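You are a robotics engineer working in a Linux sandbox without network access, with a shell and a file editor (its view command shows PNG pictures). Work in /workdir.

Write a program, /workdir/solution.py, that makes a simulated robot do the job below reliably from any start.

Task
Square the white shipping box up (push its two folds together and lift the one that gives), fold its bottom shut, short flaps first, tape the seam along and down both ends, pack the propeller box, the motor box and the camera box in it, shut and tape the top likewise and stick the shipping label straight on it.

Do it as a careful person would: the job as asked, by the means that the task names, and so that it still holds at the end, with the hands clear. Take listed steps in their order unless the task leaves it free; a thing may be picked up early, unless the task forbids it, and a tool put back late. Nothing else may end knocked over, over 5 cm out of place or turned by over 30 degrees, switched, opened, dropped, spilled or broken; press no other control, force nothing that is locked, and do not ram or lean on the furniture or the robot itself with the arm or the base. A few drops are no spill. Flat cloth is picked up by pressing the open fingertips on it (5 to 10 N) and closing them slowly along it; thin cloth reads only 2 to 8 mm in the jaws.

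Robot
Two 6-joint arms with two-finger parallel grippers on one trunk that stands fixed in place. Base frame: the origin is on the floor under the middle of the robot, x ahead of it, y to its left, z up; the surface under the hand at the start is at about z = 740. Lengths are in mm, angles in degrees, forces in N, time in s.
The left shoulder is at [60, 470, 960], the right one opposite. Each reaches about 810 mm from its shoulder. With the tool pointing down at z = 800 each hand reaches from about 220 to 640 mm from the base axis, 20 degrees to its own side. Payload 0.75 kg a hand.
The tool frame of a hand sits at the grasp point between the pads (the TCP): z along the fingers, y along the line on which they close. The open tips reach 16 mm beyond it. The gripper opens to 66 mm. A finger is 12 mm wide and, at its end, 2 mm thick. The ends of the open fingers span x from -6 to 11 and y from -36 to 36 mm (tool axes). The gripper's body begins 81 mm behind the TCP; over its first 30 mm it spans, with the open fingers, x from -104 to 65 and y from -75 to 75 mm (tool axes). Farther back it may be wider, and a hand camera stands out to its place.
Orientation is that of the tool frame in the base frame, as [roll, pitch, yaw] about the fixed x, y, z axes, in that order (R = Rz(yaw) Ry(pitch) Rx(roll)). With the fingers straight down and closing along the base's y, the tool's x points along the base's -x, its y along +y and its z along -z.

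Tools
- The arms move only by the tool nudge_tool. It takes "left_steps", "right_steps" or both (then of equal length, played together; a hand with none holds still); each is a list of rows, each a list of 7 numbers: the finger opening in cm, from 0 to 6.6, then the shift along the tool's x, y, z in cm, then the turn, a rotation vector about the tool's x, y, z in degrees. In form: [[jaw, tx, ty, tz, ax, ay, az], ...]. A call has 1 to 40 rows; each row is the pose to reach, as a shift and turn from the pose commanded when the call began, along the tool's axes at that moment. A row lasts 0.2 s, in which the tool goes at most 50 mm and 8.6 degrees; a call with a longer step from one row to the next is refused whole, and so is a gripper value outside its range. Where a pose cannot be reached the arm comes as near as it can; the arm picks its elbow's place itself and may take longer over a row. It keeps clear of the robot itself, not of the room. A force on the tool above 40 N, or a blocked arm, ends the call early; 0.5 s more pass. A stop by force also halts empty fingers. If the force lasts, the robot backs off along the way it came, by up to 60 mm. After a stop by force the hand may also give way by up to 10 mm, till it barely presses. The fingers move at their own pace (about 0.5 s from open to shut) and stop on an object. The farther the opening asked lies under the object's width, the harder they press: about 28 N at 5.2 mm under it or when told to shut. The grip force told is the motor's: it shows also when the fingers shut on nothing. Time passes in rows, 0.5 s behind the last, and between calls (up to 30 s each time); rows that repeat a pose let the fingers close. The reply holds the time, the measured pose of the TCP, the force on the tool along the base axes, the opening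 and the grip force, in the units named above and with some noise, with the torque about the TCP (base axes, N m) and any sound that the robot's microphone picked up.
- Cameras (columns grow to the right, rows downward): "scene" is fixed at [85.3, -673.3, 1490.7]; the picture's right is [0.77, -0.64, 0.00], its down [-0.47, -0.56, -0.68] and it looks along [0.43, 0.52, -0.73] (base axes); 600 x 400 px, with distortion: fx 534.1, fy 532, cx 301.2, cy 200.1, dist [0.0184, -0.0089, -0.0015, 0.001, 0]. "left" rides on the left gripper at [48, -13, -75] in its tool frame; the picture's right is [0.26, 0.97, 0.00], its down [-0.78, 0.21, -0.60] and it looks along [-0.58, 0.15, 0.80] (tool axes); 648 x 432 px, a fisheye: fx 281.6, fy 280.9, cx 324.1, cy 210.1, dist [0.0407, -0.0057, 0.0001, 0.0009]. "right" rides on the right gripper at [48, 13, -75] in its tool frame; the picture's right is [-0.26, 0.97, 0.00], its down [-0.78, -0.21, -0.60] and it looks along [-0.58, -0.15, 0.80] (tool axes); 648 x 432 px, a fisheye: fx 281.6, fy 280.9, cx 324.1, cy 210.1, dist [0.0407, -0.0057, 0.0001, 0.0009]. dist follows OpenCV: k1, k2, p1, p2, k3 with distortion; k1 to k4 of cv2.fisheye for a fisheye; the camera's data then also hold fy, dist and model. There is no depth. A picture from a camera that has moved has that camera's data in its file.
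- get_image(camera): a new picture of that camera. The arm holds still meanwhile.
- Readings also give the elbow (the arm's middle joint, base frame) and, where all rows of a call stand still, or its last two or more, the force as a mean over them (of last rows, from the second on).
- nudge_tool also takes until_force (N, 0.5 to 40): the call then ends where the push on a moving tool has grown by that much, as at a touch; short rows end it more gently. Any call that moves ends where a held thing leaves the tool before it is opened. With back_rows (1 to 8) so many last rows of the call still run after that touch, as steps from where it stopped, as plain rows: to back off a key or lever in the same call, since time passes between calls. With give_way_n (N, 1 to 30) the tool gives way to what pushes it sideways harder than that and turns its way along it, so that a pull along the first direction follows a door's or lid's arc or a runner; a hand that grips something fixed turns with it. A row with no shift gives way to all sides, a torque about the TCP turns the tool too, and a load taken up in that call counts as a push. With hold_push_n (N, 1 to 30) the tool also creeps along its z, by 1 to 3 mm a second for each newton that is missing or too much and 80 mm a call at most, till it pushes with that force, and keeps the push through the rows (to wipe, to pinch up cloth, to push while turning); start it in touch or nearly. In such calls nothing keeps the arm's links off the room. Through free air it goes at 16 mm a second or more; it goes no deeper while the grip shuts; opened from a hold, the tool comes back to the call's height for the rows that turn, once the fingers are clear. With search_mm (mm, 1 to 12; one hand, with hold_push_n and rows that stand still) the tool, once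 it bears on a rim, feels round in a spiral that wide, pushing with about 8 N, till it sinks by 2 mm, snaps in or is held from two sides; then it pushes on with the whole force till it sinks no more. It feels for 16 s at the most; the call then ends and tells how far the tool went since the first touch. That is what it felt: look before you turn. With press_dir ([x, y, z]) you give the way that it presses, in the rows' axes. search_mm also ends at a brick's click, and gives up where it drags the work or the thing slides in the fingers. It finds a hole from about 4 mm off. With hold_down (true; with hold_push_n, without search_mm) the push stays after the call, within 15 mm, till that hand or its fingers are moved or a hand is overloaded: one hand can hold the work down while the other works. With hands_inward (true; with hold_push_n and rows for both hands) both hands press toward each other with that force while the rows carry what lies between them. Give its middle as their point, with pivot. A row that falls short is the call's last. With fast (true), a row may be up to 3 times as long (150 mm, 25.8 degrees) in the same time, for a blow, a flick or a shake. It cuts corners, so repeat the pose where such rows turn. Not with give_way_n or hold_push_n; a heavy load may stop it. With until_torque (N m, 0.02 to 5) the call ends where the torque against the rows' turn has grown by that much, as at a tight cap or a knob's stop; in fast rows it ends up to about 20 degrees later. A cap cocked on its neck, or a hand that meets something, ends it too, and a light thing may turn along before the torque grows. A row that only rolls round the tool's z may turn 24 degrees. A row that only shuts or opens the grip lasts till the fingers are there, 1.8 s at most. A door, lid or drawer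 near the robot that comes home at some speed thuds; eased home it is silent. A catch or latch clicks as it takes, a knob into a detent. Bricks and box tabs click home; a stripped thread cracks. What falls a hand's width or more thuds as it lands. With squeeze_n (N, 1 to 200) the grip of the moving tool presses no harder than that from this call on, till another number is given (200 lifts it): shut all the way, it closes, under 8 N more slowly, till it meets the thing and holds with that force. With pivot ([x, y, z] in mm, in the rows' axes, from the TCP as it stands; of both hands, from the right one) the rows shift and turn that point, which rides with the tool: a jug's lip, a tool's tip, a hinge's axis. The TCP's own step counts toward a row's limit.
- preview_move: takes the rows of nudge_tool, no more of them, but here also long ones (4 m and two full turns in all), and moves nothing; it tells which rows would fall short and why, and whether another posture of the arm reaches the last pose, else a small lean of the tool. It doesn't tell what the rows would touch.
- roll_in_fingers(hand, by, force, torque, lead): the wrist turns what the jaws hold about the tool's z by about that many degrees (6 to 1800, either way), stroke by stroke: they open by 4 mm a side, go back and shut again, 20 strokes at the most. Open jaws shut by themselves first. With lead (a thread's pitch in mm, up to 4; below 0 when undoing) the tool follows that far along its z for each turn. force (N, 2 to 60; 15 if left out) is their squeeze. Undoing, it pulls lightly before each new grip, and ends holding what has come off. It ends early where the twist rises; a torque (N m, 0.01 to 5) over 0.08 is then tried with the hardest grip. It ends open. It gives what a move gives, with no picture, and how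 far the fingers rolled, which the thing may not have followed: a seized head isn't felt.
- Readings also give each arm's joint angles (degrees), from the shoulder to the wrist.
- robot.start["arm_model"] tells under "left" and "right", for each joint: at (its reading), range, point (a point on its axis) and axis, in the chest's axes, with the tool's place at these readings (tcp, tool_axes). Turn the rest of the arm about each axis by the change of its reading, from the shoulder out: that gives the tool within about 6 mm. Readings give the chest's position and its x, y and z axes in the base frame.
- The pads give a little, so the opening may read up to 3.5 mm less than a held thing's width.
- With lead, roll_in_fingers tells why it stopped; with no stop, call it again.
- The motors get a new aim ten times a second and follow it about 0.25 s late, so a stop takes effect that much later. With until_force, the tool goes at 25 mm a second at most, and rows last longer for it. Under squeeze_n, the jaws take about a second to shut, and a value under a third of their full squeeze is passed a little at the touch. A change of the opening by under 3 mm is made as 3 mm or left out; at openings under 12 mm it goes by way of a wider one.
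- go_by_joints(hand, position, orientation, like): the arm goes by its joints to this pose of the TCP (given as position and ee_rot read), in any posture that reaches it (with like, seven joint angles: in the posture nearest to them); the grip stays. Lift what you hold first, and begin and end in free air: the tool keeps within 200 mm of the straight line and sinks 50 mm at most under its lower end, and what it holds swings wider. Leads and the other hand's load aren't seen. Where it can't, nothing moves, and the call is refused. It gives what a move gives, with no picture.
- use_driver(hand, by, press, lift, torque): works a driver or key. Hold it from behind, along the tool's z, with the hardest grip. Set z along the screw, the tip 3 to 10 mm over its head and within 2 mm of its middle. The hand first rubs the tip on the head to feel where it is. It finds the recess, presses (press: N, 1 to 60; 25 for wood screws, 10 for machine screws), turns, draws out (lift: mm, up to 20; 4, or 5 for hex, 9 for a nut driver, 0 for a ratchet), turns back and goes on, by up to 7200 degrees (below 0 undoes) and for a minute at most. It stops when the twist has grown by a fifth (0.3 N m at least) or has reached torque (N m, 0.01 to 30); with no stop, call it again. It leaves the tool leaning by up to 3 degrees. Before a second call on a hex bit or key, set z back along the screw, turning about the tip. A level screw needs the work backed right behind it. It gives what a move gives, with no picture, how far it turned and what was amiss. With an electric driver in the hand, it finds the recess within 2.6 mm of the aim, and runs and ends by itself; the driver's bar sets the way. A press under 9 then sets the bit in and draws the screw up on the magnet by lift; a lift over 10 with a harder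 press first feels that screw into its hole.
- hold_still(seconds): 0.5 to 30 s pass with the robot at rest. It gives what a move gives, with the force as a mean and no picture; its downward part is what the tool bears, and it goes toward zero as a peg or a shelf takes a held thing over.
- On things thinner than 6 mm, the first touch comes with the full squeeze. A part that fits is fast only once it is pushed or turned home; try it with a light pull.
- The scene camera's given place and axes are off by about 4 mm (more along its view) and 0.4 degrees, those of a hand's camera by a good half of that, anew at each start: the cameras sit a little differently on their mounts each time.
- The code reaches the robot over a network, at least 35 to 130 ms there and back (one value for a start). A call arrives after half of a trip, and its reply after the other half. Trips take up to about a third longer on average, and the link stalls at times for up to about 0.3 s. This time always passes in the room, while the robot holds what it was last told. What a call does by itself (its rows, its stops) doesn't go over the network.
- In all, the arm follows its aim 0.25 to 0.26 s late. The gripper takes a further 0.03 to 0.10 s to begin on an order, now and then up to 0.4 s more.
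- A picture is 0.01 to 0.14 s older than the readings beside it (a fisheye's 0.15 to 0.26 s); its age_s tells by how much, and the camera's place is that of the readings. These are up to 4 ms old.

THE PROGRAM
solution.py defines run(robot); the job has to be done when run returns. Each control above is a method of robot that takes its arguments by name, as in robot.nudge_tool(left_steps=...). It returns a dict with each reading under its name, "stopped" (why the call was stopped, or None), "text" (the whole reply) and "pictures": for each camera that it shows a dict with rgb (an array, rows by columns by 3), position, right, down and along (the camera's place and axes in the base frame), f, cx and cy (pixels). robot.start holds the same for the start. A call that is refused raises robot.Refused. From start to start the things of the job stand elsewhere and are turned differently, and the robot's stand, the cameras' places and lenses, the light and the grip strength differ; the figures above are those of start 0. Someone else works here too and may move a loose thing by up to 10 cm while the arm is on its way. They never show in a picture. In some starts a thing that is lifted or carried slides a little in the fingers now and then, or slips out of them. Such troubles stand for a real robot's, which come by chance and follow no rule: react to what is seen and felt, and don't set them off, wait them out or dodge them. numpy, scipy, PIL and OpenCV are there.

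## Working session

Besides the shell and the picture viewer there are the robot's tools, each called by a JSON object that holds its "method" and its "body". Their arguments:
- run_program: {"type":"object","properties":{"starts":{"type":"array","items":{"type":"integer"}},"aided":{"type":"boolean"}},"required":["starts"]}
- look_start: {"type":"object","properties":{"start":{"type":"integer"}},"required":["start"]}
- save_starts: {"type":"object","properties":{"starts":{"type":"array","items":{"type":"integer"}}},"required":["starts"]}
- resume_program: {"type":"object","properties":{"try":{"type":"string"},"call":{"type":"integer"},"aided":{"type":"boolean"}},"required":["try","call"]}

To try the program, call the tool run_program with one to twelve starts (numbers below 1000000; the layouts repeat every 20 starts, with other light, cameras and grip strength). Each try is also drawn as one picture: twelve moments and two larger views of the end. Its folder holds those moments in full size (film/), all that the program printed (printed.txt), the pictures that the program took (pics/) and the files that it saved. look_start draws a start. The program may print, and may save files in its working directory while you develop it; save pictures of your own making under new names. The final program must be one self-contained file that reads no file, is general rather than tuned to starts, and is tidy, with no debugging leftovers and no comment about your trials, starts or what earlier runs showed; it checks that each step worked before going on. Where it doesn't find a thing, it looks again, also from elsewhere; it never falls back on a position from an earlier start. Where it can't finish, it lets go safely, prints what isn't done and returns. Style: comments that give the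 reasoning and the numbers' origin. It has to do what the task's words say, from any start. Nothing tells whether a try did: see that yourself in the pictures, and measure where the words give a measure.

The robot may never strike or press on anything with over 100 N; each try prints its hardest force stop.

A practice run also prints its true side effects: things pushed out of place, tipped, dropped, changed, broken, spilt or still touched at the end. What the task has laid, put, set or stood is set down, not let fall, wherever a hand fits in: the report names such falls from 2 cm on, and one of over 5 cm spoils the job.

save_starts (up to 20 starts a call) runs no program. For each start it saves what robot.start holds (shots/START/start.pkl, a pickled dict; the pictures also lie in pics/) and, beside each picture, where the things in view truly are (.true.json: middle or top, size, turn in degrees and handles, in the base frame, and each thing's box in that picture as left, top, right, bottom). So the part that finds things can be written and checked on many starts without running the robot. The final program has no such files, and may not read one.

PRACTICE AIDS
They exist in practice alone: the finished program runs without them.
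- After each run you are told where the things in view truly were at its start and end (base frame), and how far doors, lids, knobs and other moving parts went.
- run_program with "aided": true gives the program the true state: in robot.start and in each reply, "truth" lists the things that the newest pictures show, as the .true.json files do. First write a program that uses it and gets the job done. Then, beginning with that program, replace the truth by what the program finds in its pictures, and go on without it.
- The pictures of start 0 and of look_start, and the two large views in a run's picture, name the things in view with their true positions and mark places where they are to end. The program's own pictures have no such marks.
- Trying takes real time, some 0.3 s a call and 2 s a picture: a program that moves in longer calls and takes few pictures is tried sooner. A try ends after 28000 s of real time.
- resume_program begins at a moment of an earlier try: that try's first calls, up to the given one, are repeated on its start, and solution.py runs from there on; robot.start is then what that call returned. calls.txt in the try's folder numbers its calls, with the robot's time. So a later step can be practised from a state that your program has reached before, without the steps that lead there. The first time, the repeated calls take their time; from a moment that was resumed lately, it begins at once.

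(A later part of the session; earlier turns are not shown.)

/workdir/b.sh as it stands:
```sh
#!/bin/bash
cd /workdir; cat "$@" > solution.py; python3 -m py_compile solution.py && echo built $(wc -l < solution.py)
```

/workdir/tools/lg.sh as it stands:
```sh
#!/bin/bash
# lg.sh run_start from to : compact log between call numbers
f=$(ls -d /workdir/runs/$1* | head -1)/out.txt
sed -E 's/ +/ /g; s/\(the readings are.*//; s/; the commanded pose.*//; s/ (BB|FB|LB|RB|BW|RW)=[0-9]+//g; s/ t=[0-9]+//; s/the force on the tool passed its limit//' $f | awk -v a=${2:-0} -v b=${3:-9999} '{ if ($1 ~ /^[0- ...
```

```bash
cd /workdir && cat final/7look.py final/9job.py
```

```text
# ---------------------------------------------------------------------------------------------------------------
# Looking

# Joint angles from which the hand cameras see the whole mat. They are spread over the postures that the job needs,
# so that each joint's zero error shows, and they keep 100 mm above the table.
SURVEY = {
    "left": [(-16, 21, 112, -89, 81, -38), (-21, 12, 104, -67, 60, -105), (-54, 38, 56, -2, 91, -95), (-67, 38, 65, 17, 87, 7),
             (-39, 43, 50, -41, 91, 40), (-84, 55, 46, 63, 96, 125), (-90, 25, 86, 65, 40, 146), (-91, 8, 116, 69, 64, 90),
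             (-54, -6, 131, -18, 19, 87)],
    "right": [(-24, -22, 135, 34, 90, -54), (-23, -17, 144, 62, 49, 104), (-5, 16, 114, 60, 84, 70), (60, 48, 41, 5, 80, 136),
              (61, 10, 109, -10, 34, 12), (68, -26, 152, -66, 36, -10), (45, 34, 74, -9, 111, -49), (70, 50, 52, -45, 113, -135),
              (97, 22, 104, -67, 78, -118)]}
OVERVIEW = {"left": [pose([300, 300, 1040], ry(200)), pose([370, 130, 1050], ry(180))],
            "right": [pose([360, -500, 1040], ry(195)), pose([370, -200, 1060], ry(180))]}
# Until they are found: where things may lie on the table, and where the leaflet may stand at the nearest.
UNSEEN_THINGS = [block([500, 0, 780], [700, 1600, 100]), block([547, -150, 871], [10, 1260, 282], ry(20)), block([800, -150, 870], [410, 1260, 280])]
# A thing counts as seen if the pictures have edges along this share of its outline; chance gives less than half of it.
# With the second share, no better fit is sought.
SEEN, SURE = 0.4, 0.6


class Looker(Mover):
    """Adds the cameras, and with them the knowledge of where the things are."""

    def __init__(self, robot):
        super().__init__(robot)
        self.mounts = {h: inv(arm.told) @ told_pose(robot.start["pictures"][h]) for h, arm in self.arms.items()}
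        # How far each camera sits off its given place.
        self.seats = {"scene": Unknown([4, 4, 6, 0.4, 0.4, 0.4]), **{h: Unknown([2, 2, 3.5, 0.25, 0.25, 0.25]) for h in HANDS}}
        self.wares = [Ware("propeller box", (140, 44, 30), YELLOW, (0, -40, 180, 10, 38)),
                      Ware("motor box", (52, 52, 40), RED, (41, 24, 0, 3, 0)),
                      Ware("camera box", (70, 48, 34), BLUE, (-32, 24, 180, 3, 8))]
        self.box, self.gun, self.label = Box(), Gun(), Label("label")
        self.feeder, self.leaflet = Feeder("label feeder"), Leaflet("leaflet")
        self.mat = self.doubted = None

    def shoot(self, camera):
        picture = self.robot.get_image(camera=camera)["pictures"][camera]
        T, seat, arm = told_pose(picture), self.seats[camera], self.arms.get(camera)
        if arm:
            q = arm.q = ik(camera, T @ inv(self.mounts[camera]))
        # The other arm cannot hide what a hand holds from that hand's camera.
        balls = np.vstack([true_balls(a, a.q, a.opening) for a in ([arm] if arm and arm.held else self.arms.values())])
        if arm:
            return Shot(picture, lambda: arm.pose_at(q) @ self.mounts[camera] @ nudged(seat.value), [arm.errors, seat], balls)
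        return Shot(picture, lambda: T @ nudged(seat.value), [seat], balls)

    def others(self, thing):
        return [t for t in self.things if t is not thing]

    def tour(self):
        """Pictures of the whole mat, from all those survey postures that are free."""
        shots = []
        self.travel(**REST)
        for h in HANDS:
            for T in OVERVIEW[h] + [fk(h, q) for q in SURVEY[h]]:
                if not self.things or self.rehearse(self.space(), 20, lambda bot: bot.travel(**{h: T})).room > 20:
                    self.travel(**{h: T})
                    shots.append(self.shoot(h))
            self.travel(**{h: REST[h]})
        return shots + [self.shoot("scene")]

    def survey(self):
        """Finds all things, and from them the errors of the arms and the cameras."""
        self.fixed, shots = UNSEEN_THINGS, []
        errors = [arm.errors for arm in self.arms.values()] + list(self.seats.values())
        things = [*self.wares, self.box, self.gun, self.label]
        for _ in range(2):
            shots += self.tour()
            rough_fit(shots, self.wares, errors)
            # The boxes, which both hands see, correct the arms so far that the rest can be found.
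            for group in (things[:4], things):
                for thing in [thing for thing in (*group, self.leaflet) if thing.met < SURE]:
                    twins = list(seek(shots, thing))
                    for twin in twins:
                        fit(shots, [twin])
                    thing.become(max(twins, key=lambda twin: twin.met))
                fit(shots, group, [self.leaflet], errors)
            missing = [thing.name for thing in things if thing.met < SEEN]
            if not missing:
                break
        else:
            raise GiveUp("cannot find the " + ", ".join(missing))
        fit(shots, [self.leaflet], things, reaches=WIDE)
        self.feeder.where.expect(self.label.where.value)
        self.things = [*things, self.feeder, self.leaflet]
        cells = np.stack(np.meshgrid(np.arange(100, 900, 10), np.arange(-800, 520, 10), TABLE), axis=3)[:, :, 0]
        kinds = np.array([shot.kind_at(shot.pixels(cells.reshape(-1, 3)).reshape(*cells.shape[:2], 2)) for shot in shots])
        green = (kinds == MAT).sum(axis=0) > 1 + 0.5 * (kinds != UNSEEN).sum(axis=0)
        green = cv2.morphologyEx(green.astype(np.uint8), cv2.MORPH_OPEN, np.ones((4, 4), np.uint8))
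        self.mat = cv2.convexHull(cells[green > 0][:, :2].astype(np.float32))
        # Other work, all of it low, lies a hand's width beyond both ends of the mat.
        self.fixed = [block([500, y, TABLE], [1000, 1000, 80]) for y in (self.mat[:, 0, 1].min() - 570, self.mat[:, 0, 1].max() + 570)]

    def inside_mat(self, points):
        """How far inside the mat's edge the outermost point is. The mat ends where the table does."""
        return min(cv2.pointPolygonTest(self.mat, (float(p[0]), float(p[1])), True) for p in points)

    def viewpoint(self, hand, target, azimuth):
        """A free pose from which the hand's camera looks past the fingers at the target, about toward `azimuth`."""
        space = self.space()
        for elevation, distance, swing, up in itertools.product((48, 60, 75), (430, 370, 310), (0, -20, 20, -45, 45), (1, -1)):
            sight = lean(azimuth + swing, 90 - elevation)
            T = pose(target - distance * sight, axes_zx(sight, np.cross(up * Z, sight)) @ rx(-7)) @ inv(self.mounts[hand])
            if self.rehearse(space, 25, lambda bot: bot.travel(**{hand: T})).room > 25:
                return T
        return REST[hand]

    def views(self, targets, azimuths=(-60, 105)):
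        """Pictures from all cameras; each hand looks at its target."""
        self.jaws(**{h: OPEN for h, arm in self.arms.items() if not arm.held})
        self.travel(**{h: self.viewpoint(h, *aim) for h, *aim in zip(HANDS, targets, azimuths)})
        return [self.shoot(camera) for camera in self.seats]

    def look(self, thing, *guesses):
        """Looks at a thing from both sides and takes the state that fits best. Gives the pictures.

        The guesses are copies of the thing, the likeliest first. Unless one fits well, they are sought all over the mat, at
        last from many more places.
        """
        guesses, others, found = guesses or thing.guesses(), self.others(thing), []
        thing.become(guesses[0])
        shots = self.views([thing.frame()[:3, 3]] * 2)
        # A thing that may have fallen over has many ways to fit by half, and none that fits as well as it did.
        for effort, enough in enumerate((SURE, SURE, 0.3) if thing.stances else (SURE, SEEN, SEEN)):
            shots += self.tour() if effort == 2 else []
            for guess in guesses:
                for twin in seek(shots, guess) if effort else [guess.at()]:
                    fit(shots, [twin], others, reaches=WIDE)
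                    found += [(twin, 10 * (guess is guesses[0]))] * int(twin.met > min(enough, SEEN))
            if any(twin.met > enough for twin, _ in found):
                best, _ = max(found, key=lambda pair: self.evidence(shots, pair[0], others) + pair[1])
                thing.become(best)
                return shots
        raise GiveUp(f"cannot find the {thing.name}")

    def evidence(self, shots, guess, others):
        """Sight lines through the guess count against it where they show the mat, and for it where only it could hide the mat."""
        count = 200 * guess.met
        for shot in shots:
            eye, kind, through = shot.frames()[0][:3, 3], shot.kind[2::4, 2::4].ravel(), shot.covered_by([guess])
            hiding = shot.sight[through & ~shot.covered_by(others) & (kind != MAT) & (kind != UNSEEN) & (shot.sight[:, 2] < 0)]
            count += sum(self.inside_mat([eye + line * (TABLE - eye[2]) / line[2]]) > 0 for line in hiding) - np.sum(through & (kind == MAT))
        return count

    def arrive(self, thing, **poses):
        self.travel(**poses)
        self.check(thing, *poses)

    def check(self, thing, *hands):
        """Checks that a thing is still there. A small thing's place is measured anew from close by."""
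        shots, guess = [self.shoot(camera) for camera in hands + ("scene",) * (thing is self.box)], thing.at()
        fit(shots, [guess], self.others(thing))
        far, turned = gap(guess.frame(), thing.frame())
        if thing is self.box:
            # Either sign alone misleads: the hands hide much of the outline, and card in the shade looks as green as the mat.
            suspect = (guess.met < 0.25 or far > 8 or turned > 4) and share(shots, thing.inner_points(), MAT) > 0.04
            # An alarm is followed by a better look. If that found the box in its place, the alarm is not raised again.
            if suspect and (self.doubted is None or (np.array(gap(self.doubted, thing.frame())) > [7, 3]).any()):
                self.doubted = thing.frame()
                raise Hindered("the shipping box seems to have been moved")
        elif guess.met < SEEN or far > 15:
            raise Hindered(f"the {thing.name} has been moved")
        else:
            thing.become(guess)

    def hold(self, hand, thing, grasp):
        """Checks that the hand holds the thing, and gives the grasp as the hand's camera shows it."""
        on_table = not thing.holder
        self.bear(hand, thing, grasp)
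        arm, shot = self.arms[hand], self.shoot(hand)
        if thing is self.label:
            # Its glue keeps it from sliding. It shows only its edge to this camera, but the feeder has to be bare.
            left_behind = thing.at()
            fit([shot], [left_behind])
            if left_behind.met > 0.6:
                thing.set_free()
                raise Hindered("the label is still on its feeder")
            return grasp
        for droop in (0, -12, 12, -24, 24):
            thing.slip.expect([0, 0, 0, 0, droop, 0])
            fit([shot], [thing], reaches=WIDE)
            if thing.met > 0.5:
                break
        # What seems to be a shift or turn that the jaws forbid is an error of the camera.
        thing.taken_by(arm, nudged(thing.slip.value * [1, 0, 1, 0, 1, 0] * (thing.met > 0.5)) @ thing.in_hand)
        # If it seems to be sunk into the table, the hand is higher than reckoned and has to set it down lower.
        thing.sunk = thing.height - thing.frame()[2, 3] if on_table else thing.sunk
        return inv(thing.in_hand)


# ---------------------------------------------------------------------------------------------------------------
# The job

CREASED, HALF_SHUT, SHUT, FLARED = 86.0, 45.0, 90.0, -32.0    # where flaps rest after each treatment
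SQUARING_PLACE, WORK_PLACE = vec(360, -60, 10), vec(360, -45, 48)    # near these, both arms reach the box best
TRIES = 8


class Job(Planner):
    def __init__(self, robot):
        super().__init__(robot)
        self.outcomes, self.gun_home, self.skew = [], None, None
        self.jams, self.jammed, self.taped, self.labelled = 0, False, set(), False

    def change_box(self, outcomes, action, *arguments):
        """Does something to the box, and looks which of the possible outcomes has come about. Gives the pictures."""
        self.handling, self.outcomes = self.box, [*outcomes, self.box.at()]
        self.do(action, self.box, *arguments)
        return self.look_at_box()

    def evidence(self, shots, guess, others):
        """Either way up the box has the same outline, but a seam that is known to be taped has to show its tape."""
        taped = isinstance(guess, Box) and guess.stance in self.taped
        return super().evidence(shots, guess, others) + (1000 * (share(shots, guess.tape_track()[0][0], TAPE) - 0.4) if taped else 0)

    def look_at_box(self):
        outcomes, self.outcomes = self.outcomes, []
        return self.look(self.box, *outcomes)

    def make_room(self, work, around, transport, *details):
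        """Sees to it that `work`, a function of the box that gives orders, has room: moves the box, parks the wares."""
        box = self.box
        # A box is set down a few mm off its aim; only a lack of room is worth moving it again.
        for need in (FAIR, 2, -1):
            room = self.room_for(work, box)
            there = room < need and self.site(work, box, around, transport, *details)
            if not there or self.room_for(work, there) < room + 3:
                break
            self.clear([(self.cleared(), transport, box, there, *details), *work(there)], there)
            self.change_box([there], transport, there, *details)
        self.clear(work(box), box)

    def gun_room(self, gun):
        return self.rehearse(self.space([self.gun]), SCANT, pick, gun, "right", GUN_GRASP).room

    def gun_spot(self):
        """The place farthest to the right at which the gun can be taken for taping."""
        for y, x, turn in itertools.product(range(-700, -400, 20), range(400, 600, 20), (10, 0, 20, 30)):
            there = self.gun.at(x, y, turn, stance="plate")
            if self.inside_mat(np.vstack([corners for corners, _ in there.solids()])) > 0 and self.gun_room(there) > AMPLE:
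                return there
        return self.gun_home

    def gun_is_ready(self):
        in_the_way = self.box.stance == "lying" and self.gun.where.value[1] > self.gun_spot().where.value[1] + 60
        return len(self.taped) == 2 or not in_the_way and self.gun_room(self.gun) > 0

    def gun_is_home(self):
        far, turned = gap(self.gun.frame(), self.gun_home.frame())
        return far < 25 and turned < 12

    def heaving_spot(self):
        """A place in the middle of the free mat where the hanging gun can be laid down."""
        gun, space = self.gun, self.space([self.gun])
        start = self.best(self.scant, space, heave, gun, None)
        for turn, x, y in itertools.product((10, 50, -30, 90, -90), (420, 380, 460), (-540, -480, -600)) if start else []:
            there = gun.at(x, y, turn, stance="plate")
            if self.inside_mat([there.where.value]) > 60 and self.best(min(FAIR, start.room - 3), space, heave, gun, there):
                return there
        raise NoRoom("no room to turn the tape gun over")

    def move_gun(self, there):
        gun = self.handling = self.gun
        if gun.stance in ("roller", "roll"):
            self.do(topple, gun)
            gun.rest("plate")
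        elif gun.stance == "plate" and self.best(self.scant, self.space([gun]), pick, gun, "right", PLAIN_GUN_GRASP):
            self.take(gun, "right", PLAIN_GUN_GRASP)
            self.lay(gun, there.frame())
        else:
            there = self.heaving_spot()
            self.do(heave, gun, there)
            gun.become(there)
        self.look(gun)

    def open_box(self):
        box, space = self.box, self.cleared()
        self.make_room(lambda b: [(space, open_up, b), (space, stand_up, b.at(corner=35), None)], box.where.value[:3], slide)
        self.change_box([box.at(corner=corner) for corner in (35, 25, 45, 14)], open_up)

    def stand_box(self):
        box, space = self.box, self.cleared()
        self.make_room(lambda b: [(space, stand_up, b, None)], box.where.value[:3], slide)

        def work(b):
            return [(space, carry, b, b.at(corner=90), 137)]

        there = self.site(work, box.at(corner=box.corner + 10, stance="on flaps"), SQUARING_PLACE, stand_up)
        if not there:
            raise NoRoom("no room to stand the box up")
        self.clear([(space, stand_up, box, there), *work(there)], there)
        self.change_box([there, there.at(corner=box.corner), box.at(corner=2)], stand_up, there)

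    def square_box(self):
        # Bent corners spring back by 47 degrees.
        box, space, bend = self.box, self.cleared(), 90 + 47 * np.sign(90 - self.box.corner)
        self.make_room(lambda b: [(space, carry, b, b.at(corner=90), bend)], SQUARING_PLACE, carry, None)
        self.change_box([box.at(corner=90), box.at(corner=80)], carry, box.at(corner=90), bend)

    def shutting(self, box, first=0):
        """The orders that shut the box's upper end, from the `first` on, and the one that gets it away afterwards."""
        space, shut = self.cleared(), box.at(flaps=SHUT)
        return [(space, crease, box, 22), (space, fold, box), (space, tape, box, self.gun),
                (space, flip, shut, None) if box.stance == "on flaps" else (space, shove, shut, None)][first:]

    def crease_short_flaps(self):
        box = self.box
        self.make_room(self.shutting, WORK_PLACE, *((carry, None) if box.flaps.value[:2].max() < 12 else (shove,)))
        outcomes = [box.at(flaps=[*short, *box.flaps.value[2:]]) for short in itertools.product((CREASED, 20), repeat=2)]
        self.change_box(outcomes, crease, max(12, 22 - 5 * self.jams))
        self.jammed = False

    def fold_long_flaps(self):
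        box = self.box
        self.make_room(lambda b: self.shutting(b, 1), box.where.value[:3], shove)
        self.change_box([box.at(flaps=[CREASED, CREASED, *long]) for long in itertools.product((HALF_SHUT, 8), repeat=2)], fold)
        # Long flaps that both stay upright have jammed on short ones that stand too high. Those get a tighter pinch.
        self.jammed = box.flaps.value[2:].max() < 28
        self.jams += self.jammed

    def note_if_taped(self):
        """Only tape keeps the long flaps flat. Both ends are then looked at from straight ahead."""
        box = self.box
        if box.flaps.value[2:].min() > 75:
            track = box.tape_track()
            shots = self.views([box.rim()[:3, 3]] * 2) + self.views(*zip(*[(points.mean(axis=0), heading(-outward)) for points, outward in track[1:]]))
            if min(share(shots, points, TAPE, outward) for points, outward in track) > 0.85:
                self.taped.add(box.stance)

    def tape_seam(self):
        box, gun, place = self.box, self.gun, self.gun.frame()
        self.make_room(lambda b: self.shutting(b, 2), box.where.value[:3], shove)
        self.take(gun, "right", GUN_GRASP)
        self.hold("right", gun, GUN_GRASP)
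        self.outcomes = [box.at(flaps=SHUT), box.at()]
        self.do(tape, box, gun)
        box.flaps.expect(SHUT)
        self.lay(gun, place)
        self.look_at_box()
        self.note_if_taped()

    def turn_over(self):
        box, space = self.box, self.cleared()
        self.make_room(lambda b: self.shutting(b, 3), box.where.value[:3], shove)
        there = self.site(lambda b: [(space, carry, b, None, None)], box.at(stance="on bottom", flaps=0), WORK_PLACE, flip)
        if not there:
            raise NoRoom("no room to turn the box over")
        self.clear([(space, flip, box, there)], there)
        self.change_box([there, box.at(*there.where.value[:3])], flip, there)

    def packing(self, box):
        space = self.cleared()
        return [(space, flare, box)] * bool(box.flaps.value[2:].max() > -20) + [(space, stow, box, ware) for ware in self.wares if not ware.packed]

    def flare_long_flaps(self):
        box = self.box
        self.make_room(self.packing, WORK_PLACE, carry, None)
        self.change_box([box.at(flaps=[0, 0, *long]) for long in itertools.product((FLARED, -10), repeat=2)], flare)

    def pack(self, ware):
        self.make_room(self.packing, WORK_PLACE, carry, None)
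        grasps = self.grasps(self.space([ware]), self.scant, ware)
        if not grasps:
            raise NoRoom(f"no room to pick up the {ware.name}")
        self.take(ware, *grasps[0])
        self.do(stow, self.box, ware)
        if not self.note_if_packed(ware, [self.shoot("left")]):
            raise Hindered(f"the {ware.name} is not to be seen in the box")
        self.look_at_box()

    def note_if_packed(self, ware, shots):
        """The smallest ware covers 8 percent of the box's floor."""
        ware.packed = share(shots, self.box.floor_points(), ware.shapes[0][1]) > 0.03
        if ware.packed:
            self.things.remove(ware)
        return ware.packed

    def stick_label(self):
        box, label, space = self.box, self.label, self.cleared()
        if not label.holder:
            free = [box, label, self.feeder, *self.wares]
            self.skew = next((skew for skew in (-30, -15, 0, -45) if self.best(FAIR, self.space(free), peel, label, skew)), -30)
            self.make_room(lambda b: [(self.space(free, [b]), peel, label, self.skew), (space, stick, b, label, self.skew)], box.where.value[:3], shove)
            self.handling = label
            self.do(peel, label, self.skew, touching=[self.feeder])
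        shots = self.change_box([], stick, label, self.skew)
        # The label hides the tape on its side of the seam.
        self.labelled = share(shots, apply(box.rim(), [(x, y, CARD) for x in (4, 10) for y in range(-40, 41, 10)]), TAPE) < 0.2
        if self.labelled:
            self.things.remove(label)

    def steps(self):
        """Each step with the test of whether it is done."""
        box, turned = self.box, self.box.stance == "on bottom"
        short, long = box.flaps.value[:2], box.flaps.value[2:]

        def shutting(end, stance, past):
            return [(f"fold the {end}'s short flaps", past or stance in self.taped or short.min() > 70 and not self.jammed, self.crease_short_flaps),
                    (f"fold the {end}'s long flaps", past or stance in self.taped or long.min() > 28, self.fold_long_flaps),
                    (f"tape the {end}", past or stance in self.taped, self.tape_seam)]

        return [("lay the tape gun ready", self.gun_is_ready(), lambda: self.move_gun(self.gun_spot())),
                ("open the flat box", box.stance != "lying" or box.corner > 18, self.open_box),
                ("stand the box bottom up", box.stance != "lying", self.stand_box),
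                ("square the box", turned or short.min() > 70 or abs(box.corner - 90) < 4, self.square_box),
                *shutting("bottom", "on flaps", turned),
                ("turn the box over", turned, self.turn_over),
                ("bend the long top flaps out", turned and (long.max() < -20 or self.wares[-1].packed), self.flare_long_flaps),
                *((f"pack the {ware.name}", ware.packed, functools.partial(self.pack, ware)) for ware in self.wares),
                *((name, turned and done, act) for name, done, act in shutting("top", "on bottom", False)),
                ("stick the label on", self.labelled, self.stick_label),
                ("put the tape gun back", self.gun_is_home(), lambda: self.move_gun(self.gun_home))]

    def let_go(self):
        """Draws both hands back from whatever they touch, and puts back what they hold."""
        for arm in self.arms.values():
            if arm.held and arm.opening < arm.held.width - 8:
                arm.held.set_free()
        self.grip(**{h: min(OPEN, arm.opening + 12) for h, arm in self.arms.items() if not arm.held})
        for h, arm in self.arms.items():
            arm.goal = arm.pose
            if self.space().gap(self.balls(h)) < 10:
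                away = shifted(arm.goal, 60 * unit(Z - 0.5 * arm.goal[:3, 2]))
                if self.rehearse(Space(self.fixed), SCANT, lambda bot: bot.travel(**{h: away})).room > SCANT:
                    self.move(**{h: away}, step=6)
        if self.handling.holder and self.handling is not self.label:
            self.lay(self.handling, self.handling.at().frame())

    def recover(self):
        """After a hindrance: lets go, and looks how far the step has got and where the thing that it handled now is."""
        self.let_go()
        thing, shots = self.handling, self.look_at_box()
        if thing in self.wares and self.box.stance == "on bottom" and self.note_if_packed(thing, shots):
            return
        if thing is not self.box and not thing.holder:
            # The job can go on until the thing is needed again.
            with contextlib.suppress(GiveUp):
                self.look(thing)
        if self.box.stance not in self.taped:
            self.note_if_taped()

    def attempt(self, name, act):
        self.handling = self.box
        for action in (act, self.recover, self.recover):
            try:
                return action()
            except Hindered as why:
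                print(f"While trying to {name}: {why}.")
                # The rehearsals err on the safe side by a centimetre.
                self.scant -= 4 * isinstance(why, NoRoom)
        raise GiveUp(f"could not {name}")

    def work(self):
        """Always takes the first step that is not done, so that one that has come undone is done again."""
        tries = collections.Counter()
        while True:
            name, act = next(((name, act) for name, done, act in self.steps() if not done), (None, None))
            if not name:
                return
            if not tries[name]:
                self.scant, self.doubted = SCANT, None
            tries[name] += 1
            if tries[name] > TRIES:
                raise GiveUp(f"could not {name}")
            self.attempt(name, act)

    def run(self):
        try:
            self.take_over(*HANDS)
            self.survey()
            self.gun_home = self.gun.at()
            self.work()
            print("The box is packed, taped and labelled.")
        except (GiveUp, Hindered) as why:
            undone = [name for name, done, _ in self.steps() if not done] if self.gun_home else ["everything"]
            print(f"Giving up: {why}. Not done: {'; '.join(undone)}.")
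            with contextlib.suppress(Hindered):
                self.let_go()
        with contextlib.suppress(Hindered):
            self.travel(**REST)


def run(robot):
    Job(robot).run()
```

```bash
cd /workdir && cat final/2bot.py final/8plan.py; cat src/watch_flip.py
```

```text
# A joint comes to rest short of its command: by its friction in the way it last turned, and by what its soft
# drive yields to a torque. Both were measured on the arms (degrees; degrees per N m).
FRICTION = vec(0.15, 0.5, 0.42, 0.19, 0.26, 0.2)
FRICTION_PER_NM = vec(0, 0.088, 0, 0, 0, 0)
YIELD_PER_NM = vec(0.3, 0.205, 0.085, 0.54, 0.25, 1.1)
OPEN, FINGERTIP = 66.0, vec(3.5, 0, 16)


def joint_torques(points, axes, at, force, last=5):
    """Torques (N m) that a force at a point puts on the joints up to `last`."""
    torques = np.einsum("ij,ij->i", np.cross(at - points, force), axes) / 1000
    torques[last + 1:] = 0
    return torques


class Arm:
    """One arm. `q` are its joints as read; poses are true ones, corrected by the errors that the pictures showed."""

    def __init__(self, hand):
        self.hand = hand
        # Zero errors of the six joints, then the shift and the tilt of the arm's foot (it dips a little forward).
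        self.errors = Unknown([1, 1, 1, 3, 3, 3, 4, 4, 3, 0.3, 0.3], [0] * 9 + [0.1, 0.4])
        self.q = self.told = self.opening = self.cmd = self.goal = self.held = None
        self.way, self.trim, self.push = np.zeros(6), np.zeros(6), np.zeros(3)
        self.jaw = self.jaw_sent = OPEN

    def read(self, reply):
        h = self.hand
        self.told = pose(reply[h + "_position"], Rotation.from_euler("xyz", reply[h + "_ee_rot"], degrees=True).as_matrix())
        self.q = ik(h, self.told, flipped=reply[h + "_joint angles"][5] < 0)
        self.opening = reply[h + "_finger_gap"]

    def foot(self):
        errors, shoulder = self.errors.value, SHOULDER[self.hand]
        R = rotv([errors[9], errors[10], 0])
        return pose(shoulder + errors[6:9] - R @ shoulder, R)

    def pose_at(self, q):
        return self.foot() @ fk(self.hand, q + self.errors.value[:6])

    def joints_at(self, T):
        return ik(self.hand, inv(self.foot()) @ T) - self.errors.value[:6]

    @property
    def pose(self):
        return self.pose_at(self.q)

    def command(self, q, before, push):
        """The pose to command so that the joints come from `before` to q and press with `push` there."""
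        self.way = np.where(np.abs(q - before) > 0.03, np.sign(q - before), self.way)
        T, points, axes = chain(self.hand, q)
        weights = [((points[1] + points[2]) / 2, 0.8, 1), ((points[2] + points[3]) / 2, 0.7, 2), (apply(T, [-12, 0, -110]), 0.9, 5)]
        tip = apply(T, FINGERTIP)
        if self.held:
            weights.append((apply(T @ self.held.in_hand, self.held.middle), self.held.mass, 5))
            tip = apply(T @ self.held.in_hand, self.held.tip)
        torque = sum(joint_torques(points, axes, at, -9.81 * kg * Z, last) for at, kg, last in weights)
        torque -= joint_torques(points, axes, tip, push)
        friction = FRICTION + FRICTION_PER_NM * np.abs(torque)
        return fk(self.hand, q + self.way * friction - YIELD_PER_NM * torque + self.trim)


def subdivide(starts, paths, step, turn):
    """Cuts the hands' paths alike into pieces of at most `step` mm and `turn` degrees."""
    before, rows = dict(starts), {h: [] for h in paths}
    for k in range(len(next(iter(paths.values())))):
        n = max(int(np.ceil(max(np.array(gap(before[h], paths[h][k])) / [step, turn]) - 1e-3)) for h in paths) or 1
        for h in paths:
            rows[h] += [blend(before[h], paths[h][k], (i + 1) / n) for i in range(n)]
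            before[h] = paths[h][k]
    return rows


def as_lists(poses):
    return {h: p if isinstance(p, list) else [p] for h, p in poses.items()}


class Bot:
    """Moves the soft arms to true poses, and presses with them by commanding what the wanted force will bend them."""

    def __init__(self, robot):
        self.robot, self.sounds = robot, []
        self.arms = {h: Arm(h) for h in HANDS}
        self.read(robot.start)

    def read(self, reply):
        self.reply = reply
        self.sounds += [line for line in reply["text"].splitlines() if line.startswith("heard")]
        for arm in self.arms.values():
            arm.read(reply)

    def listen(self):
        self.sounds = []

    def heard(self, sound):
        return any(sound in line for line in self.sounds)

    def take_over(self, *hands):
        """Rows count from the commanded pose, which no reading tells: command one that holds the arm where it is."""
        for h in hands:
            arm = self.arms[h]
            arm.way, arm.trim = np.zeros(6), np.zeros(6)
            arm.cmd = arm.command(arm.q, arm.q, arm.push)
            try:
                self.read(self.robot.go_by_joints(
                    hand=h, position=arm.cmd[:3, 3].tolist(), like=np.insert(arm.q * MIRROR[h], 2, 0).tolist(),
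                    orientation=Rotation.from_matrix(arm.cmd[:3, :3]).as_euler("xyz", degrees=True).tolist()))
            except self.robot.Refused:
                arm.cmd = arm.told
            arm.goal = arm.pose

    def send(self, commands, wait):
        """Plays commanded poses and then `wait` rows at rest. Gives the reason if the robot stopped on the way."""
        rows = subdivide({h: self.arms[h].cmd for h in commands}, commands, 49, 8.5)
        rows = {h: r + r[-1:] * wait for h, r in rows.items()}
        for first in range(0, len(next(iter(rows.values()))), 40):
            steps = {}
            for h in rows:
                arm, part = self.arms[h], rows[h][first:first + 40]
                shifts = [inv(arm.cmd) @ T for T in part]
                steps[h + "_steps"] = [[arm.jaw / 10, *(D[:3, 3] / 10).tolist(), *logr(D[:3, :3]).tolist()] for D in shifts]
                arm.cmd, arm.jaw_sent = part[-1], arm.jaw
            self.read(self.robot.nudge_tool(**steps))
            stopped = self.reply["stopped"]
            if stopped:
                self.take_over(*rows)
                return stopped
        return None

    def follow(self, joint_rows, push=None, squeeze=0, wait=1):
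        """Takes the arms through rows of joint angles. Within three rows they take up a push, and a squeeze toward each other.

        The force is reckoned from the motors, and friction alone can trip its stop: then the rest goes at half speed.
        """
        for _ in range(3):
            commands = {}
            tips = {h: [apply(self.arms[h].pose_at(q), FINGERTIP) for q in rows] for h, rows in joint_rows.items() if squeeze}
            for h, rows in joint_rows.items():
                arm = self.arms[h]
                before, commands[h] = arm.q, []
                for k, q in enumerate(rows):
                    wanted = (push or {}).get(h, np.zeros(3)) + (squeeze and squeeze * unit(tips[other(h)][k] - tips[h][k]))
                    share = min(1.0, (k + 1) / min(3, len(rows)))
                    commands[h].append(arm.command(q, before, arm.push + share * (wanted - arm.push)))
                    before = np.where(np.abs(q - before) > 0.03, q, before)
                arm.goal, arm.push = arm.pose_at(rows[-1]), wanted
            stopped = self.send(commands, wait)
            for arm in self.arms.values():
                if arm.held and arm.opening < arm.held.width - 8:
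                    raise Hindered(f"the {arm.held.name} has left the fingers")
            if not stopped:
                return
            k = np.argmin(sum(np.abs(np.array(rows) - self.arms[h].q).sum(axis=1) for h, rows in joint_rows.items()))
            rest = {h: [self.arms[h].q] + rows[k:] for h, rows in joint_rows.items()}
            joint_rows = {h: [q for a, b in zip(rows, rows[1:]) for q in ((a + b) / 2, b)] for h, rows in rest.items()}
        raise Hindered(stopped)

    def move(self, step=25, turn=6, push=None, squeeze=0, wait=1, **poses):
        """Moves the hands on straight lines through one pose each, or through lists of as many poses."""
        rows = subdivide({h: self.arms[h].goal for h in poses}, as_lists(poses), step, turn)
        self.follow({h: [self.arms[h].joints_at(T) for T in rows[h]] for h in rows}, push, squeeze, wait)

    def settle(self, *hands, tolerance=1.0):
        """In free air: trims the commands until the hands are where they were sent. Straight moves keep the trim."""
        for _ in range(5):
            commands = {}
            for h in hands:
                arm = self.arms[h]
                far, turned = gap(arm.pose, arm.goal)
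                if far > tolerance or turned > 0.7 * tolerance:
                    q = arm.joints_at(arm.goal)
                    short = q - arm.q
                    arm.trim = np.clip(arm.trim + np.where(short * arm.way > 0, 0.9, 0.4) * short * (np.abs(short) > 0.03), -2, 2)
                    commands[h] = [arm.command(q, arm.q, arm.push)]
            if not commands:
                return
            if self.send(commands, wait=0):
                raise Hindered("a hand met something")

    def jaws(self, **openings):
        """Sets the openings that the jaws take with the next move."""
        for h, opening in openings.items():
            self.arms[h].jaw = opening

    def grip(self, **openings):
        """Opens or shuts the jaws with the hands still. Card that gives way can stop the call; then it is repeated."""
        self.jaws(**openings)
        still = {h: [self.arms[h].cmd] for h in openings if openings[h] != self.arms[h].jaw_sent}
        if still and self.send(still, wait=2):
            self.send({h: [self.arms[h].cmd] for h in still}, wait=2)


# ---------------------------------------------------------------------------------------------------------------
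# Planning. The arms reach little, so each stage of the work has its own place, found by rehearsing it there.
# An order is (space, action, arguments...); the space holds what the action must not touch.

AMPLE, FAIR, SCANT = 16.0, 8.0, -4.0    # room that ends a search; that needs no better place; that will do at a pinch

# The ways in which an action can be done, the plainest first.
WAYS = {
    slide: [((along, *left), right) for along in (0, -45, 45, -90) for left in ((36, -90, 90), (24, -90, 90), (40, -60, 0), (40, -30, 0))
            for right in ((0, 0, 1), (0, 0, -1), (0, -12, 1), (45, 0, 1))],
    stand_up: [(1,), (-1,)],
    carry: [(slants,) for slants in itertools.product((0, 20, -20), repeat=2)],
    crease: [(slants,) for slants in itertools.product((12, 22, 2), repeat=2)],
    fold: [(swings,) for swings in itertools.product((35, 50, 20), repeat=2)],
    topple: list(itertools.product((15, 40, -10), (0, 180, 90, 270))),
    heave: [(along, facing, slant, drag) for along in (-120, -80) for drag in (0, 100, 200) for slant in (0, 25, -25) for facing in (-1, 1)],
    tape: list(itertools.product((66,), (0, 25, -25))),
    flip: list(itertools.product((50, 40), (-30, -45, -15))),
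    shove: list(itertools.product((0, 90), (50, 40), (-30, -45, 0))),
    flare: [(slants,) for slants in itertools.product((12, 24, 0), repeat=2)],
    stick: [(0,), (-30,), (30,)],
}


class Planner(Looker):
    def __init__(self, robot):
        super().__init__(robot)
        self.handling, self.scant = self.box, SCANT

    def best(self, need, space, action, *arguments):
        """The rehearsal of an order's roomiest way, or None if no way has more room than `need`."""
        best = None
        for way in WAYS.get(action, [()]):
            rehearsal = self.rehearse(space, need, action, *arguments, *way)
            if rehearsal.room > need:
                best, need = rehearsal, rehearsal.room + 2
                best.way = way
                if need > AMPLE:
                    break
        return best

    def room(self, need, orders):
        """The least room that the orders have, or `need` if they have no more than that."""
        least = AMPLE
        for order in orders:
            best = self.best(need, *order)
            if not best:
                return need
            least = min(least, best.room)
        return least

    def do(self, action, thing, *arguments, touching=()):
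        best = self.best(self.scant, self.space([thing, *touching]), action, thing, *arguments)
        if not best:
            raise NoRoom(f"no room to {action.__name__.replace('_', ' ')} the {thing.name}")
        action(self, thing, *arguments, *best.way)

    def take(self, thing, *how):
        self.handling = thing
        self.do(pick, thing, *how)

    def lay(self, thing, place):
        """A thing that has turned in the fingers may have to be laid down farther from the robot."""
        order = put, thing, thing.holder.hand, inv(thing.in_hand)
        places = (shifted(place, x * X) for x in (0, 30, 60, 90))
        self.do(*order, next((T for T in places if self.best(self.scant, self.space(), *order, T)), place))
        self.handling = self.box

    def cleared(self):
        """The space that the box would have if the wares were out of its way."""
        return self.space([self.box, *self.wares])

    def room_for(self, work, box, need=-99):
        """The room of the orders that `work` gives for this box. A corner may stand out over the table's edge a little."""
        support = self.inside_mat(box.footing()) + 62
        return min(support, self.room(need, work(box))) if support > need else need

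    def site(self, work, model, around, transport, *details):
        """A copy of `model` at the place where `work` has most room and to which `transport` can bring the box.

        A coarse grid is searched from `around` outward, then the best place is improved by random steps.
        """
        space, box = self.cleared(), self.box
        start = self.best(self.scant, space, transport, box, None, *details)
        if not start:
            return None
        # Getting there need be no roomier than setting out.
        allowance = 2 + max(0, AMPLE - start.room)
        best, most, scale = model.at(*around), -60, vec(3, 3, 1)

        def places():
            grid = vec(*itertools.product(range(-6, 7), range(-5, 6), range(-3, 4))) * 9 * scale
            yield from around + grid[np.linalg.norm(grid / scale, axis=1).argsort()]
            for reach in np.geomspace(8, 1.5, 250):
                yield best.where.value[:3] + reach * scale * self.chance.normal(size=3)

        for place in places():
            there = model.at(*place)
            need = most + 0.5
            room = self.room_for(work, there, need)
            way = room > need and self.best(max(need - allowance, min(need, self.scant)), space, transport, box, there, *details)
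            if way:
                best, most = there, min(room, way.room + allowance * (way.room > self.scant))
                if most >= AMPLE:
                    break
        return best if most > self.scant else None

    def grasps(self, space, need, ware, hand="left", slants=(22,), offs=(None,), skews=(0,)):
        """The ways (hand, grasp, skew) to pick up the ware with more room than `need`, the roomiest and plainest first."""
        turns = range(0, 360, 90 if ware.size[0] == ware.width else 180)
        ways = [(hand, ware_grasp(ware, turn, slant, off), skew) for skew in skews for off in offs for slant in slants for turn in turns]
        rooms = [min(self.rehearse(space, need, pick, ware, *way).room, AMPLE) for way in ways]
        return [ways[k] for k in np.argsort(np.negative(rooms), kind="stable") if rooms[k] > need]

    def any_grasps(self, space, ware):
        """A few ways for each hand. Odd grasps are taken only where plain ones have little room."""
        end = (ware.size[0] - 46) / 2
        plain, odd = ((0, 22, 40), (0,)), ((0, 22, 40, -20, 55), (0, end, -end))
        # Set more askew, or farther from the ware's near end, a finger would come down on its edge.
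        askew = (0, 22, 40, 55), (-end,), (14, -14)
        for need, variety in [(FAIR, plain), *itertools.product((FAIR, 3, self.scant), (odd, askew))]:
            yield [way for hand in HANDS for way in self.grasps(space, need, ware, hand, *variety)[:3]]

    def clear(self, orders, box):
        """Parks the wares that lie in the way of the orders, or that could not be picked up once the box is like `box`."""
        swept = np.vstack([balls for order in orders for balls in self.best(-np.inf, *order).swept])
        for _ in range(2 * len(self.wares)):
            if not any(self.park(ware, swept, box) for ware in self.wares if not ware.packed):
                return

    def park(self, ware, swept, box):
        """Moves the ware, if need be, to a place on the far left from which it can be packed. Tells whether it did."""
        now, then = self.space([ware]), self.space([ware, self.box], [box])
        low = swept[swept[:, 2] - swept[:, 3] < TABLE + 60]

        def merit(x, y, *_):
            clearance = (np.hypot(low[:, 0] - x, low[:, 1] - y) - low[:, 3]).min(initial=999) - ware.size[0] / 2
            return min(clearance, AMPLE) + 0.2 * y

        packable = self.grasps(then, 0, ware)
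        if packable and Space(ware.blocks()).gap(swept) > FAIR:
            return False
        least = merit(*ware.where.value) + 10 if packable else -np.inf
        spots = [spot for spot in itertools.product(range(230, 520, 20), range(-60, 440, 20)) if self.inside_mat([spot]) > 20]
        spots = sorted((spot for spot in spots if merit(*spot) > least), key=lambda spot: -merit(*spot))
        for ways in self.any_grasps(now, ware):
            # What only the right hand can take, it may just pass on to the left one.
            spaces = [then] + [now] * all(hand == "right" for hand, *_ in ways)
            for space, spot, turn in itertools.product(spaces if ways else [], spots, range(0, 360, 45)):
                there = ware.at(*spot, turn)
                if self.inside_mat(there.solids()[0][0]) < 0 or now.gap(moved(there.frame(), ware.own_balls)) < 20:
                    continue
                for way in ways:
                    if self.rehearse(now, AMPLE, put, ware, *way[:2], there.frame()).room > AMPLE and self.grasps(space, FAIR, there):
                        self.take(ware, *way)
                        self.lay(ware, there.frame())
                        return True
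        return False
# dev: plays the squeezed moves piecewise and logs the box
_sq = squeezed
def squeezed(bot, clasps, force=18, **how):
    if isinstance(bot, Rehearsal): return _sq(bot, clasps, force, **how)
    k = PIECE(len(clasps))
    for i in range(0, len(clasps), k):
        _sq(bot, [dict(c, right=shifted(c['right'], BIAS * unit(np.cross(Z, c['left'][:3, 3] - c['right'][:3, 3])))) for c in clasps[i:i + k]], FORCE if force else 0, **{**how, **HOW}); n = bot.n(); bot.shoot('scene'); tr = bot.robot.truth
        g = lambda k: np.array(tr['white shipping box' + k]['centre'], float) if tr.get('white shipping box' + k, {}).get('n', 0) == bot.n() else None
        tips = {h: apply(bot.arms[h].pose, [3.5, 0, 16]) for h in HANDS}; mid = (tips['left'] + tips['right']) / 2; ax = unit(tips['left'] - tips['right']); side = unit(np.cross(Z, ax)); up = np.cross(ax, side)
        out = ''
        for w, b in ((g(''), g(' front top flap')), (g(' back wall'), g(' back top flap'))):
            if w is not None and b is not None:
                d = unit(b - w); e = np.cross(d, ax); h = 'left' if (w - mid) @ ax > 0 else 'right'; o = tips[h] - w
                out += ' roll %.0f %s %.0f %.0f' % (np.degrees(np.arctan2(d @ side, -d @ up)), h[0], o @ e, o @ d)
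        if g('') is not None and g(' back wall') is not None:
            nb = unit(g(' back wall') - g('')); out += ' | box yaw %.1f, left fingers %.1f, line %.1f' % (heading(nb), wrap(heading(bot.arms['left'].pose[:3, 1]) + 90 - 60, 180) + 60, heading(ax))
        out += ' lag ' + ' '.join('%.0f' % ((bot.arms[h].pose - bot.arms[h].goal)[:3, 3] @ side) for h in HANDS)
        log('    f', n, mid.round(), 'span %.0f' % np.linalg.norm(tips['left'] - tips['right']), 'F %.0f %.0f' % tuple(np.linalg.norm(bot.reply[h + '_force']) for h in HANDS), out)
def _once(s, outcomes, action, *a):
    s.do(action, s.box, *a); raise SystemExit
Dev.change_box = _once
BIAS, FORCE, HOW = 0, 18, {}
```

```bash
cd /workdir && W=170 tools/lg.sh 129_start50 500 660 | head -60; cat r.sh; cat /tmp/y.py; ls runs/129_start50/pics | sed -n '1,400p' | awk -F_ '$1>=525 && $1<=660' | grep png | tr '\n' ' '
```

```text
 505 put tape g room 24 ()
 521 look on flaps [351. -44.1 55.3 87.3] fl [90. 90. 91. 89.] met 0.77 | off [-3.5 -3.2 -0.5] yaw -34.0 tilt 90 LW=87
 tape ############... ###########.... ##################################### facing 0.67 -0.47
STEP 531 turn the box over cpu=57
 531 flip shippi room 15 (50, -30) [333. -45. 75. 87.3]
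PRINT Giving up: cannot find the shipping box. Not done: bend the long top flaps out; pack the propeller box; pack the motor box; pack the camera box; fold the top's shor
END 617 cpu=87
#!/bin/bash
# r.sh [run call [stop_at]]: dev build
cd /workdir; : > /tmp/r.py
[ -n "$1" ] && [ "$1" != - ] && echo "RESUME = ('$(basename $(ls -d runs/$1*|head -1))', $2)" >> /tmp/r.py
[ -n "$3" ] && echo "STOP_AT = \"$3\"" >> /tmp/r.py
./b.sh final/*.py src/dev.py /tmp/r.py $EXTRA
PIECE = lambda n: 30 if n == 30 else 1 if n == 7 else n
548_right.png 552_right.png 562_scene.png 563_left.png 564_right.png 567_scene.png 568_left.png 569_right.png 572_scene.png 573_left.png 574_right.png 578_left.png 579_right.png 580_scene.png 620_scene.png 621_left.png 622_right.png 626_left.png 628_left.png 630_left.png 632_left.png 634_left.png 636_left.png 638_left.png 640_left.png 643_right.png 645_right.png 647_right.png 650_right.png 652_right.png 654_right.png 656_right.png 658_right.png 660_scene.png 
```

```bash
cd /workdir && sed -n 520,625p runs/129_start50/calls.txt | cut -c1-150; cat tools/mont.py
```

```text
520 941.4 s get_image
521 941.5 s get_image
522 943.1 s nudge_tool
523 944.3 s nudge_tool
524 944.4 s get_image
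525 944.5 s get_image
526 944.6 s get_image
527 951.0 s nudge_tool
528 953.2 s nudge_tool
529 953.3 s get_image
530 953.4 s get_image
531 953.6 s get_image
532 978.9 s nudge_tool
533 983.3 s nudge_tool
534 989.5 s nudge_tool
535 989.6 s get_image
536 989.8 s get_image
537 989.9 s get_image
538 990.8 s nudge_tool
539 991.6 s nudge_tool
540 992.5 s nudge_tool
541 994.3 s nudge_tool
542 995.3 s nudge_tool
543 996.3 s nudge_tool
544 997.4 s nudge_tool
545 998.5 s nudge_tool
546 999.7 s nudge_tool
547 1000.9 s nudge_tool
548 1002.1 s nudge_tool
549 1003.4 s nudge_tool
550 1004.6 s nudge_tool
551 1006.0 s nudge_tool
552 1007.4 s nudge_tool
553 1009.0 s nudge_tool
554 1010.7 s nudge_tool
555 1012.3 s nudge_tool
556 1013.9 s nudge_tool
557 1015.5 s nudge_tool
558 1017.2 s nudge_tool
559 1018.8 s nudge_tool
560 1020.4 s nudge_tool
561 1022.1 s nudge_tool
562 1023.4 s nudge_tool
563 1024.6 s nudge_tool
564 1025.8 s nudge_tool
565 1027.0 s nudge_tool
566 1028.3 s nudge_tool
567 1029.5 s nudge_tool
568 1030.7 s nudge_tool
569 1031.9 s nudge_tool
570 1034.2 s nudge_tool
571 1035.8 s nudge_tool
572 1037.6 s nudge_tool
573 1044.9 s nudge_tool
574 1048.7 s nudge_tool
575 1050.4 s nudge_tool
576 1050.5 s get_image
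577 1050.6 s get_image
578 1050.7 s get_image
579 1054.5 s nudge_tool
580 1057.3 s nudge_tool
581 1060.2 s nudge_tool
582 1060.3 s get_image
583 1062.1 s nudge_tool
584 1062.2 s get_image
585 1066.3 s nudge_tool
586 1066.4 s get_image
587 1068.9 s nudge_tool
588 1069.0 s get_image
589 1075.1 s nudge_tool
590 1075.2 s get_image
591 1082.6 s nudge_tool
592 1082.7 s get_image
593 1085.2 s nudge_tool
594 1085.3 s get_image
595 1089.5 s nudge_tool
596 1089.6 s get_image
597 1092.9 s nudge_tool
598 1095.5 s nudge_tool
599 1095.6 s get_image
600 1098.3 s nudge_tool
601 1098.4 s get_image
602 1101.5 s nudge_tool
603 1101.6 s get_image
604 1107.7 s nudge_tool
605 1107.8 s get_image
606 1110.4 s nudge_tool
607 1110.5 s get_image
608 1118.4 s nudge_tool
609 1118.5 s get_image
610 1122.2 s nudge_tool
611 1122.3 s get_image
612 1127.9 s nudge_tool
613 1128.0 s get_image
614 1135.1 s nudge_tool
615 1135.2 s get_image
616 1139.0 s nudge_tool
617 1140.0 s nudge_tool
import sys
from PIL import Image, ImageDraw
# usage: mont.py out cols scale file[:x0,y0,x1,y1][@r] ...
out,cols,sc=sys.argv[1],int(sys.argv[2]),float(sys.argv[3])
ims=[]
for a in sys.argv[4:]:
    rot=a.endswith('@r');a=a[:-2] if rot else a
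    f,_,c=a.partition(':');im=Image.open(f).convert('RGB')
    if c: im=im.crop(tuple(map(int,c.split(','))))
    if rot: im=im.rotate(180)
    im=im.resize((int(im.width*sc),int(im.height*sc)),Image.LANCZOS)
    ImageDraw.Draw(im).text((3,3),f.split('/')[-1],fill=(255,255,0));ims.append(im)
w=max(i.width for i in ims);h=max(i.height for i in ims)
W=Image.new('RGB',(w*cols,h*((len(ims)+cols-1)//cols)))
for k,i in enumerate(ims): W.paste(i,((k%cols)*w,(k//cols)*h))
W.save(out)
```

```bash
cd /workdir && sed -i 's/FORCE if force else 0, \*\*{\*\*how, \*\*HOW})/min(force, FORCE) if force < 18 else FORCE, **{**how, **HOW})/' src/watch_flip.py && echo "PIECE = lambda n: 1" > /tmp/y.py && EXTRA="src/watch_flip.py /tmp/y.py" ./r.sh 129_start50 531 && ls runs/129_start50/*.pkl | tail -3
```

```text
built 2586
runs/129_start50/state437.pkl
runs/129_start50/state51.pkl
runs/129_start50/state531.pkl
```

{"method": "resume_program", "body": {"try": "129_start50", "call": 531, "aided": true}}

```text
start 50: the program ran to its end; ended at 1044 s after 72 calls; force stops 0; side effects: none; picture: runs/130_start50/film.png
truly, at the start (base frame, mm): white shipping box middle [383.0, -180.0, 742.0], turned -90.0 degrees; propeller box middle [393.0, 55.0, 755.0], turned -88.0 degrees; white shipping box inside top [338.0, -180.0, 818.0], turned -90.0 degrees; motor box middle [300.0, 5.0, 760.0], turned -86.0 degrees; camera box middle [284.0, 125.0, 757.0], turned -41.0 degrees; shipping label middle [515.0, 85.0, 815.0], turned -90.0 degrees; white shipping box back top flap middle [472.0, -330.0, 751.0], turned to 0.0 degrees (shut 90.0, open 0.0); white shipping box back wall middle [383.0, -330.0, 751.0], turned to 178.0 degrees (shut 90.0, open 0.0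); white shipping box front top flap middle [472.0, -180.0, 742.0], turned to 0.0 degrees (shut 90.0, open 0.0); white shipping box left top flap middle [468.0, -145.0, 748.0], turned to 0.0 degrees (shut 90.0, open 0.0); white shipping box left wall middle [383.0, -145.0, 748.0], turned to 2.0 degrees (shut 90.0, open 0.0); white shipping box back bottom flap middle [294.0, -330.0, 751.0], turned to 0.0 degrees (shut 90.0, open 0.0); label feeder middle [541.0, 85.0, 777.0], turned -90.0 degrees; white shipping box front bottom flap middle [294.0, -180.0, 742.0], turned to 0.0 degrees (shut 90.0, open 0.0); white shipping box left bottom flap middle [298.0, -145.0, 748.0], turned to 0.0 degrees (shut 90.0, open 0.0); blue tape gun middle [419.0, -566.0, 769.0], turned 10.0 degrees
truly, at the end (base frame, mm): white shipping box middle [317.0, -113.0, 792.0], turned 165.0 degrees; propeller box middle [310.0, 283.0, 755.0], turned 0.0 degrees; motor box middle [432.0, 282.0, 760.0], turned 1.0 degrees; camera box middle [509.0, 242.0, 757.0], turned 45.0 degrees; shipping label middle [515.0, 85.0, 815.0], turned -90.0 degrees; white shipping box back wall middle [350.0, 37.0, 792.0], turned to 92.6 degrees (shut 90.0, open 0.0); white shipping box front top flap middle [317.0, -113.0, 881.0], turned to 0.7 degrees (shut 90.0, open 0.0); white shipping box back top flap middle [350.0, 37.0, 881.0], turned to 0.4 degrees (shut 90.0, open 0.0); white shipping box back bottom flap middle [340.0, 0.0, 742.0], turned to 90.0 degrees (shut 90.0, open 0.0); white shipping box front bottom flap middle [327.0, -76.0, 742.0], turned to 90.1 degrees (shut 90.0, open 0.0); white shipping box left bottom flap middle [404.0, -58.0, 746.0], turned to 89.8 degrees (shut 90.0, open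 0.0); white shipping box left wall middle [442.0, -66.0, 792.0], turned to 87.4 degrees (shut 90.0, open 0.0); white shipping box right wall middle [225.0, -10.0, 792.0], turned to 87.4 degrees (shut 90.0, open 0.0); white shipping box left top flap middle [442.0, -66.0, 877.0], turned to 0.0 degrees (shut 90.0, open 0.0); white shipping box right top flap middle [225.0, -10.0, 877.0], turned to 0.0 degrees (shut 90.0, open 0.0); label feeder middle [541.0, 85.0, 777.0], turned -90.0 degrees
truly, parts that move: white shipping box back top flap turns from 90 (shut) to 0 (open) degrees: 0 at the start, -1.6 to 1.3 on the way, 0.4 at the end; white shipping box back wall turns from 90 (shut) to 0 (open) degrees: 178 at the start, 49.1 to 178 on the way, 92.6 at the end; white shipping box front top flap turns from 90 (shut) to 0 (open) degrees: 0 at the start, -0.8 to 3.2 on the way, 0.7 at the end; white shipping box left top flap turns from 90 (shut) to 0 (open) degrees: 0 at the start, 0 to 0 on the way, 0 at the end; white shipping box left wall turns from 90 (shut) to 0 (open) degrees: 2 at the start, 2 to 130.9 on the way, 87.4 at the end; white shipping box back bottom flap turns from 90 (shut) to 0 (open) degrees: 0 at the start, -1.6 to 90.4 on the way, 90 at the end; white shipping box front bottom flap turns from 90 (shut) to 0 (open) degrees: 0 at the start, 0 to 90.4 on the way, 90.1 at the end; white shipping box left bottom flap turns from 90 (shut) to 0 (open) degrees: 0 at the start, -1.3 to 154.5 on the way, 89.8 at the end
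```

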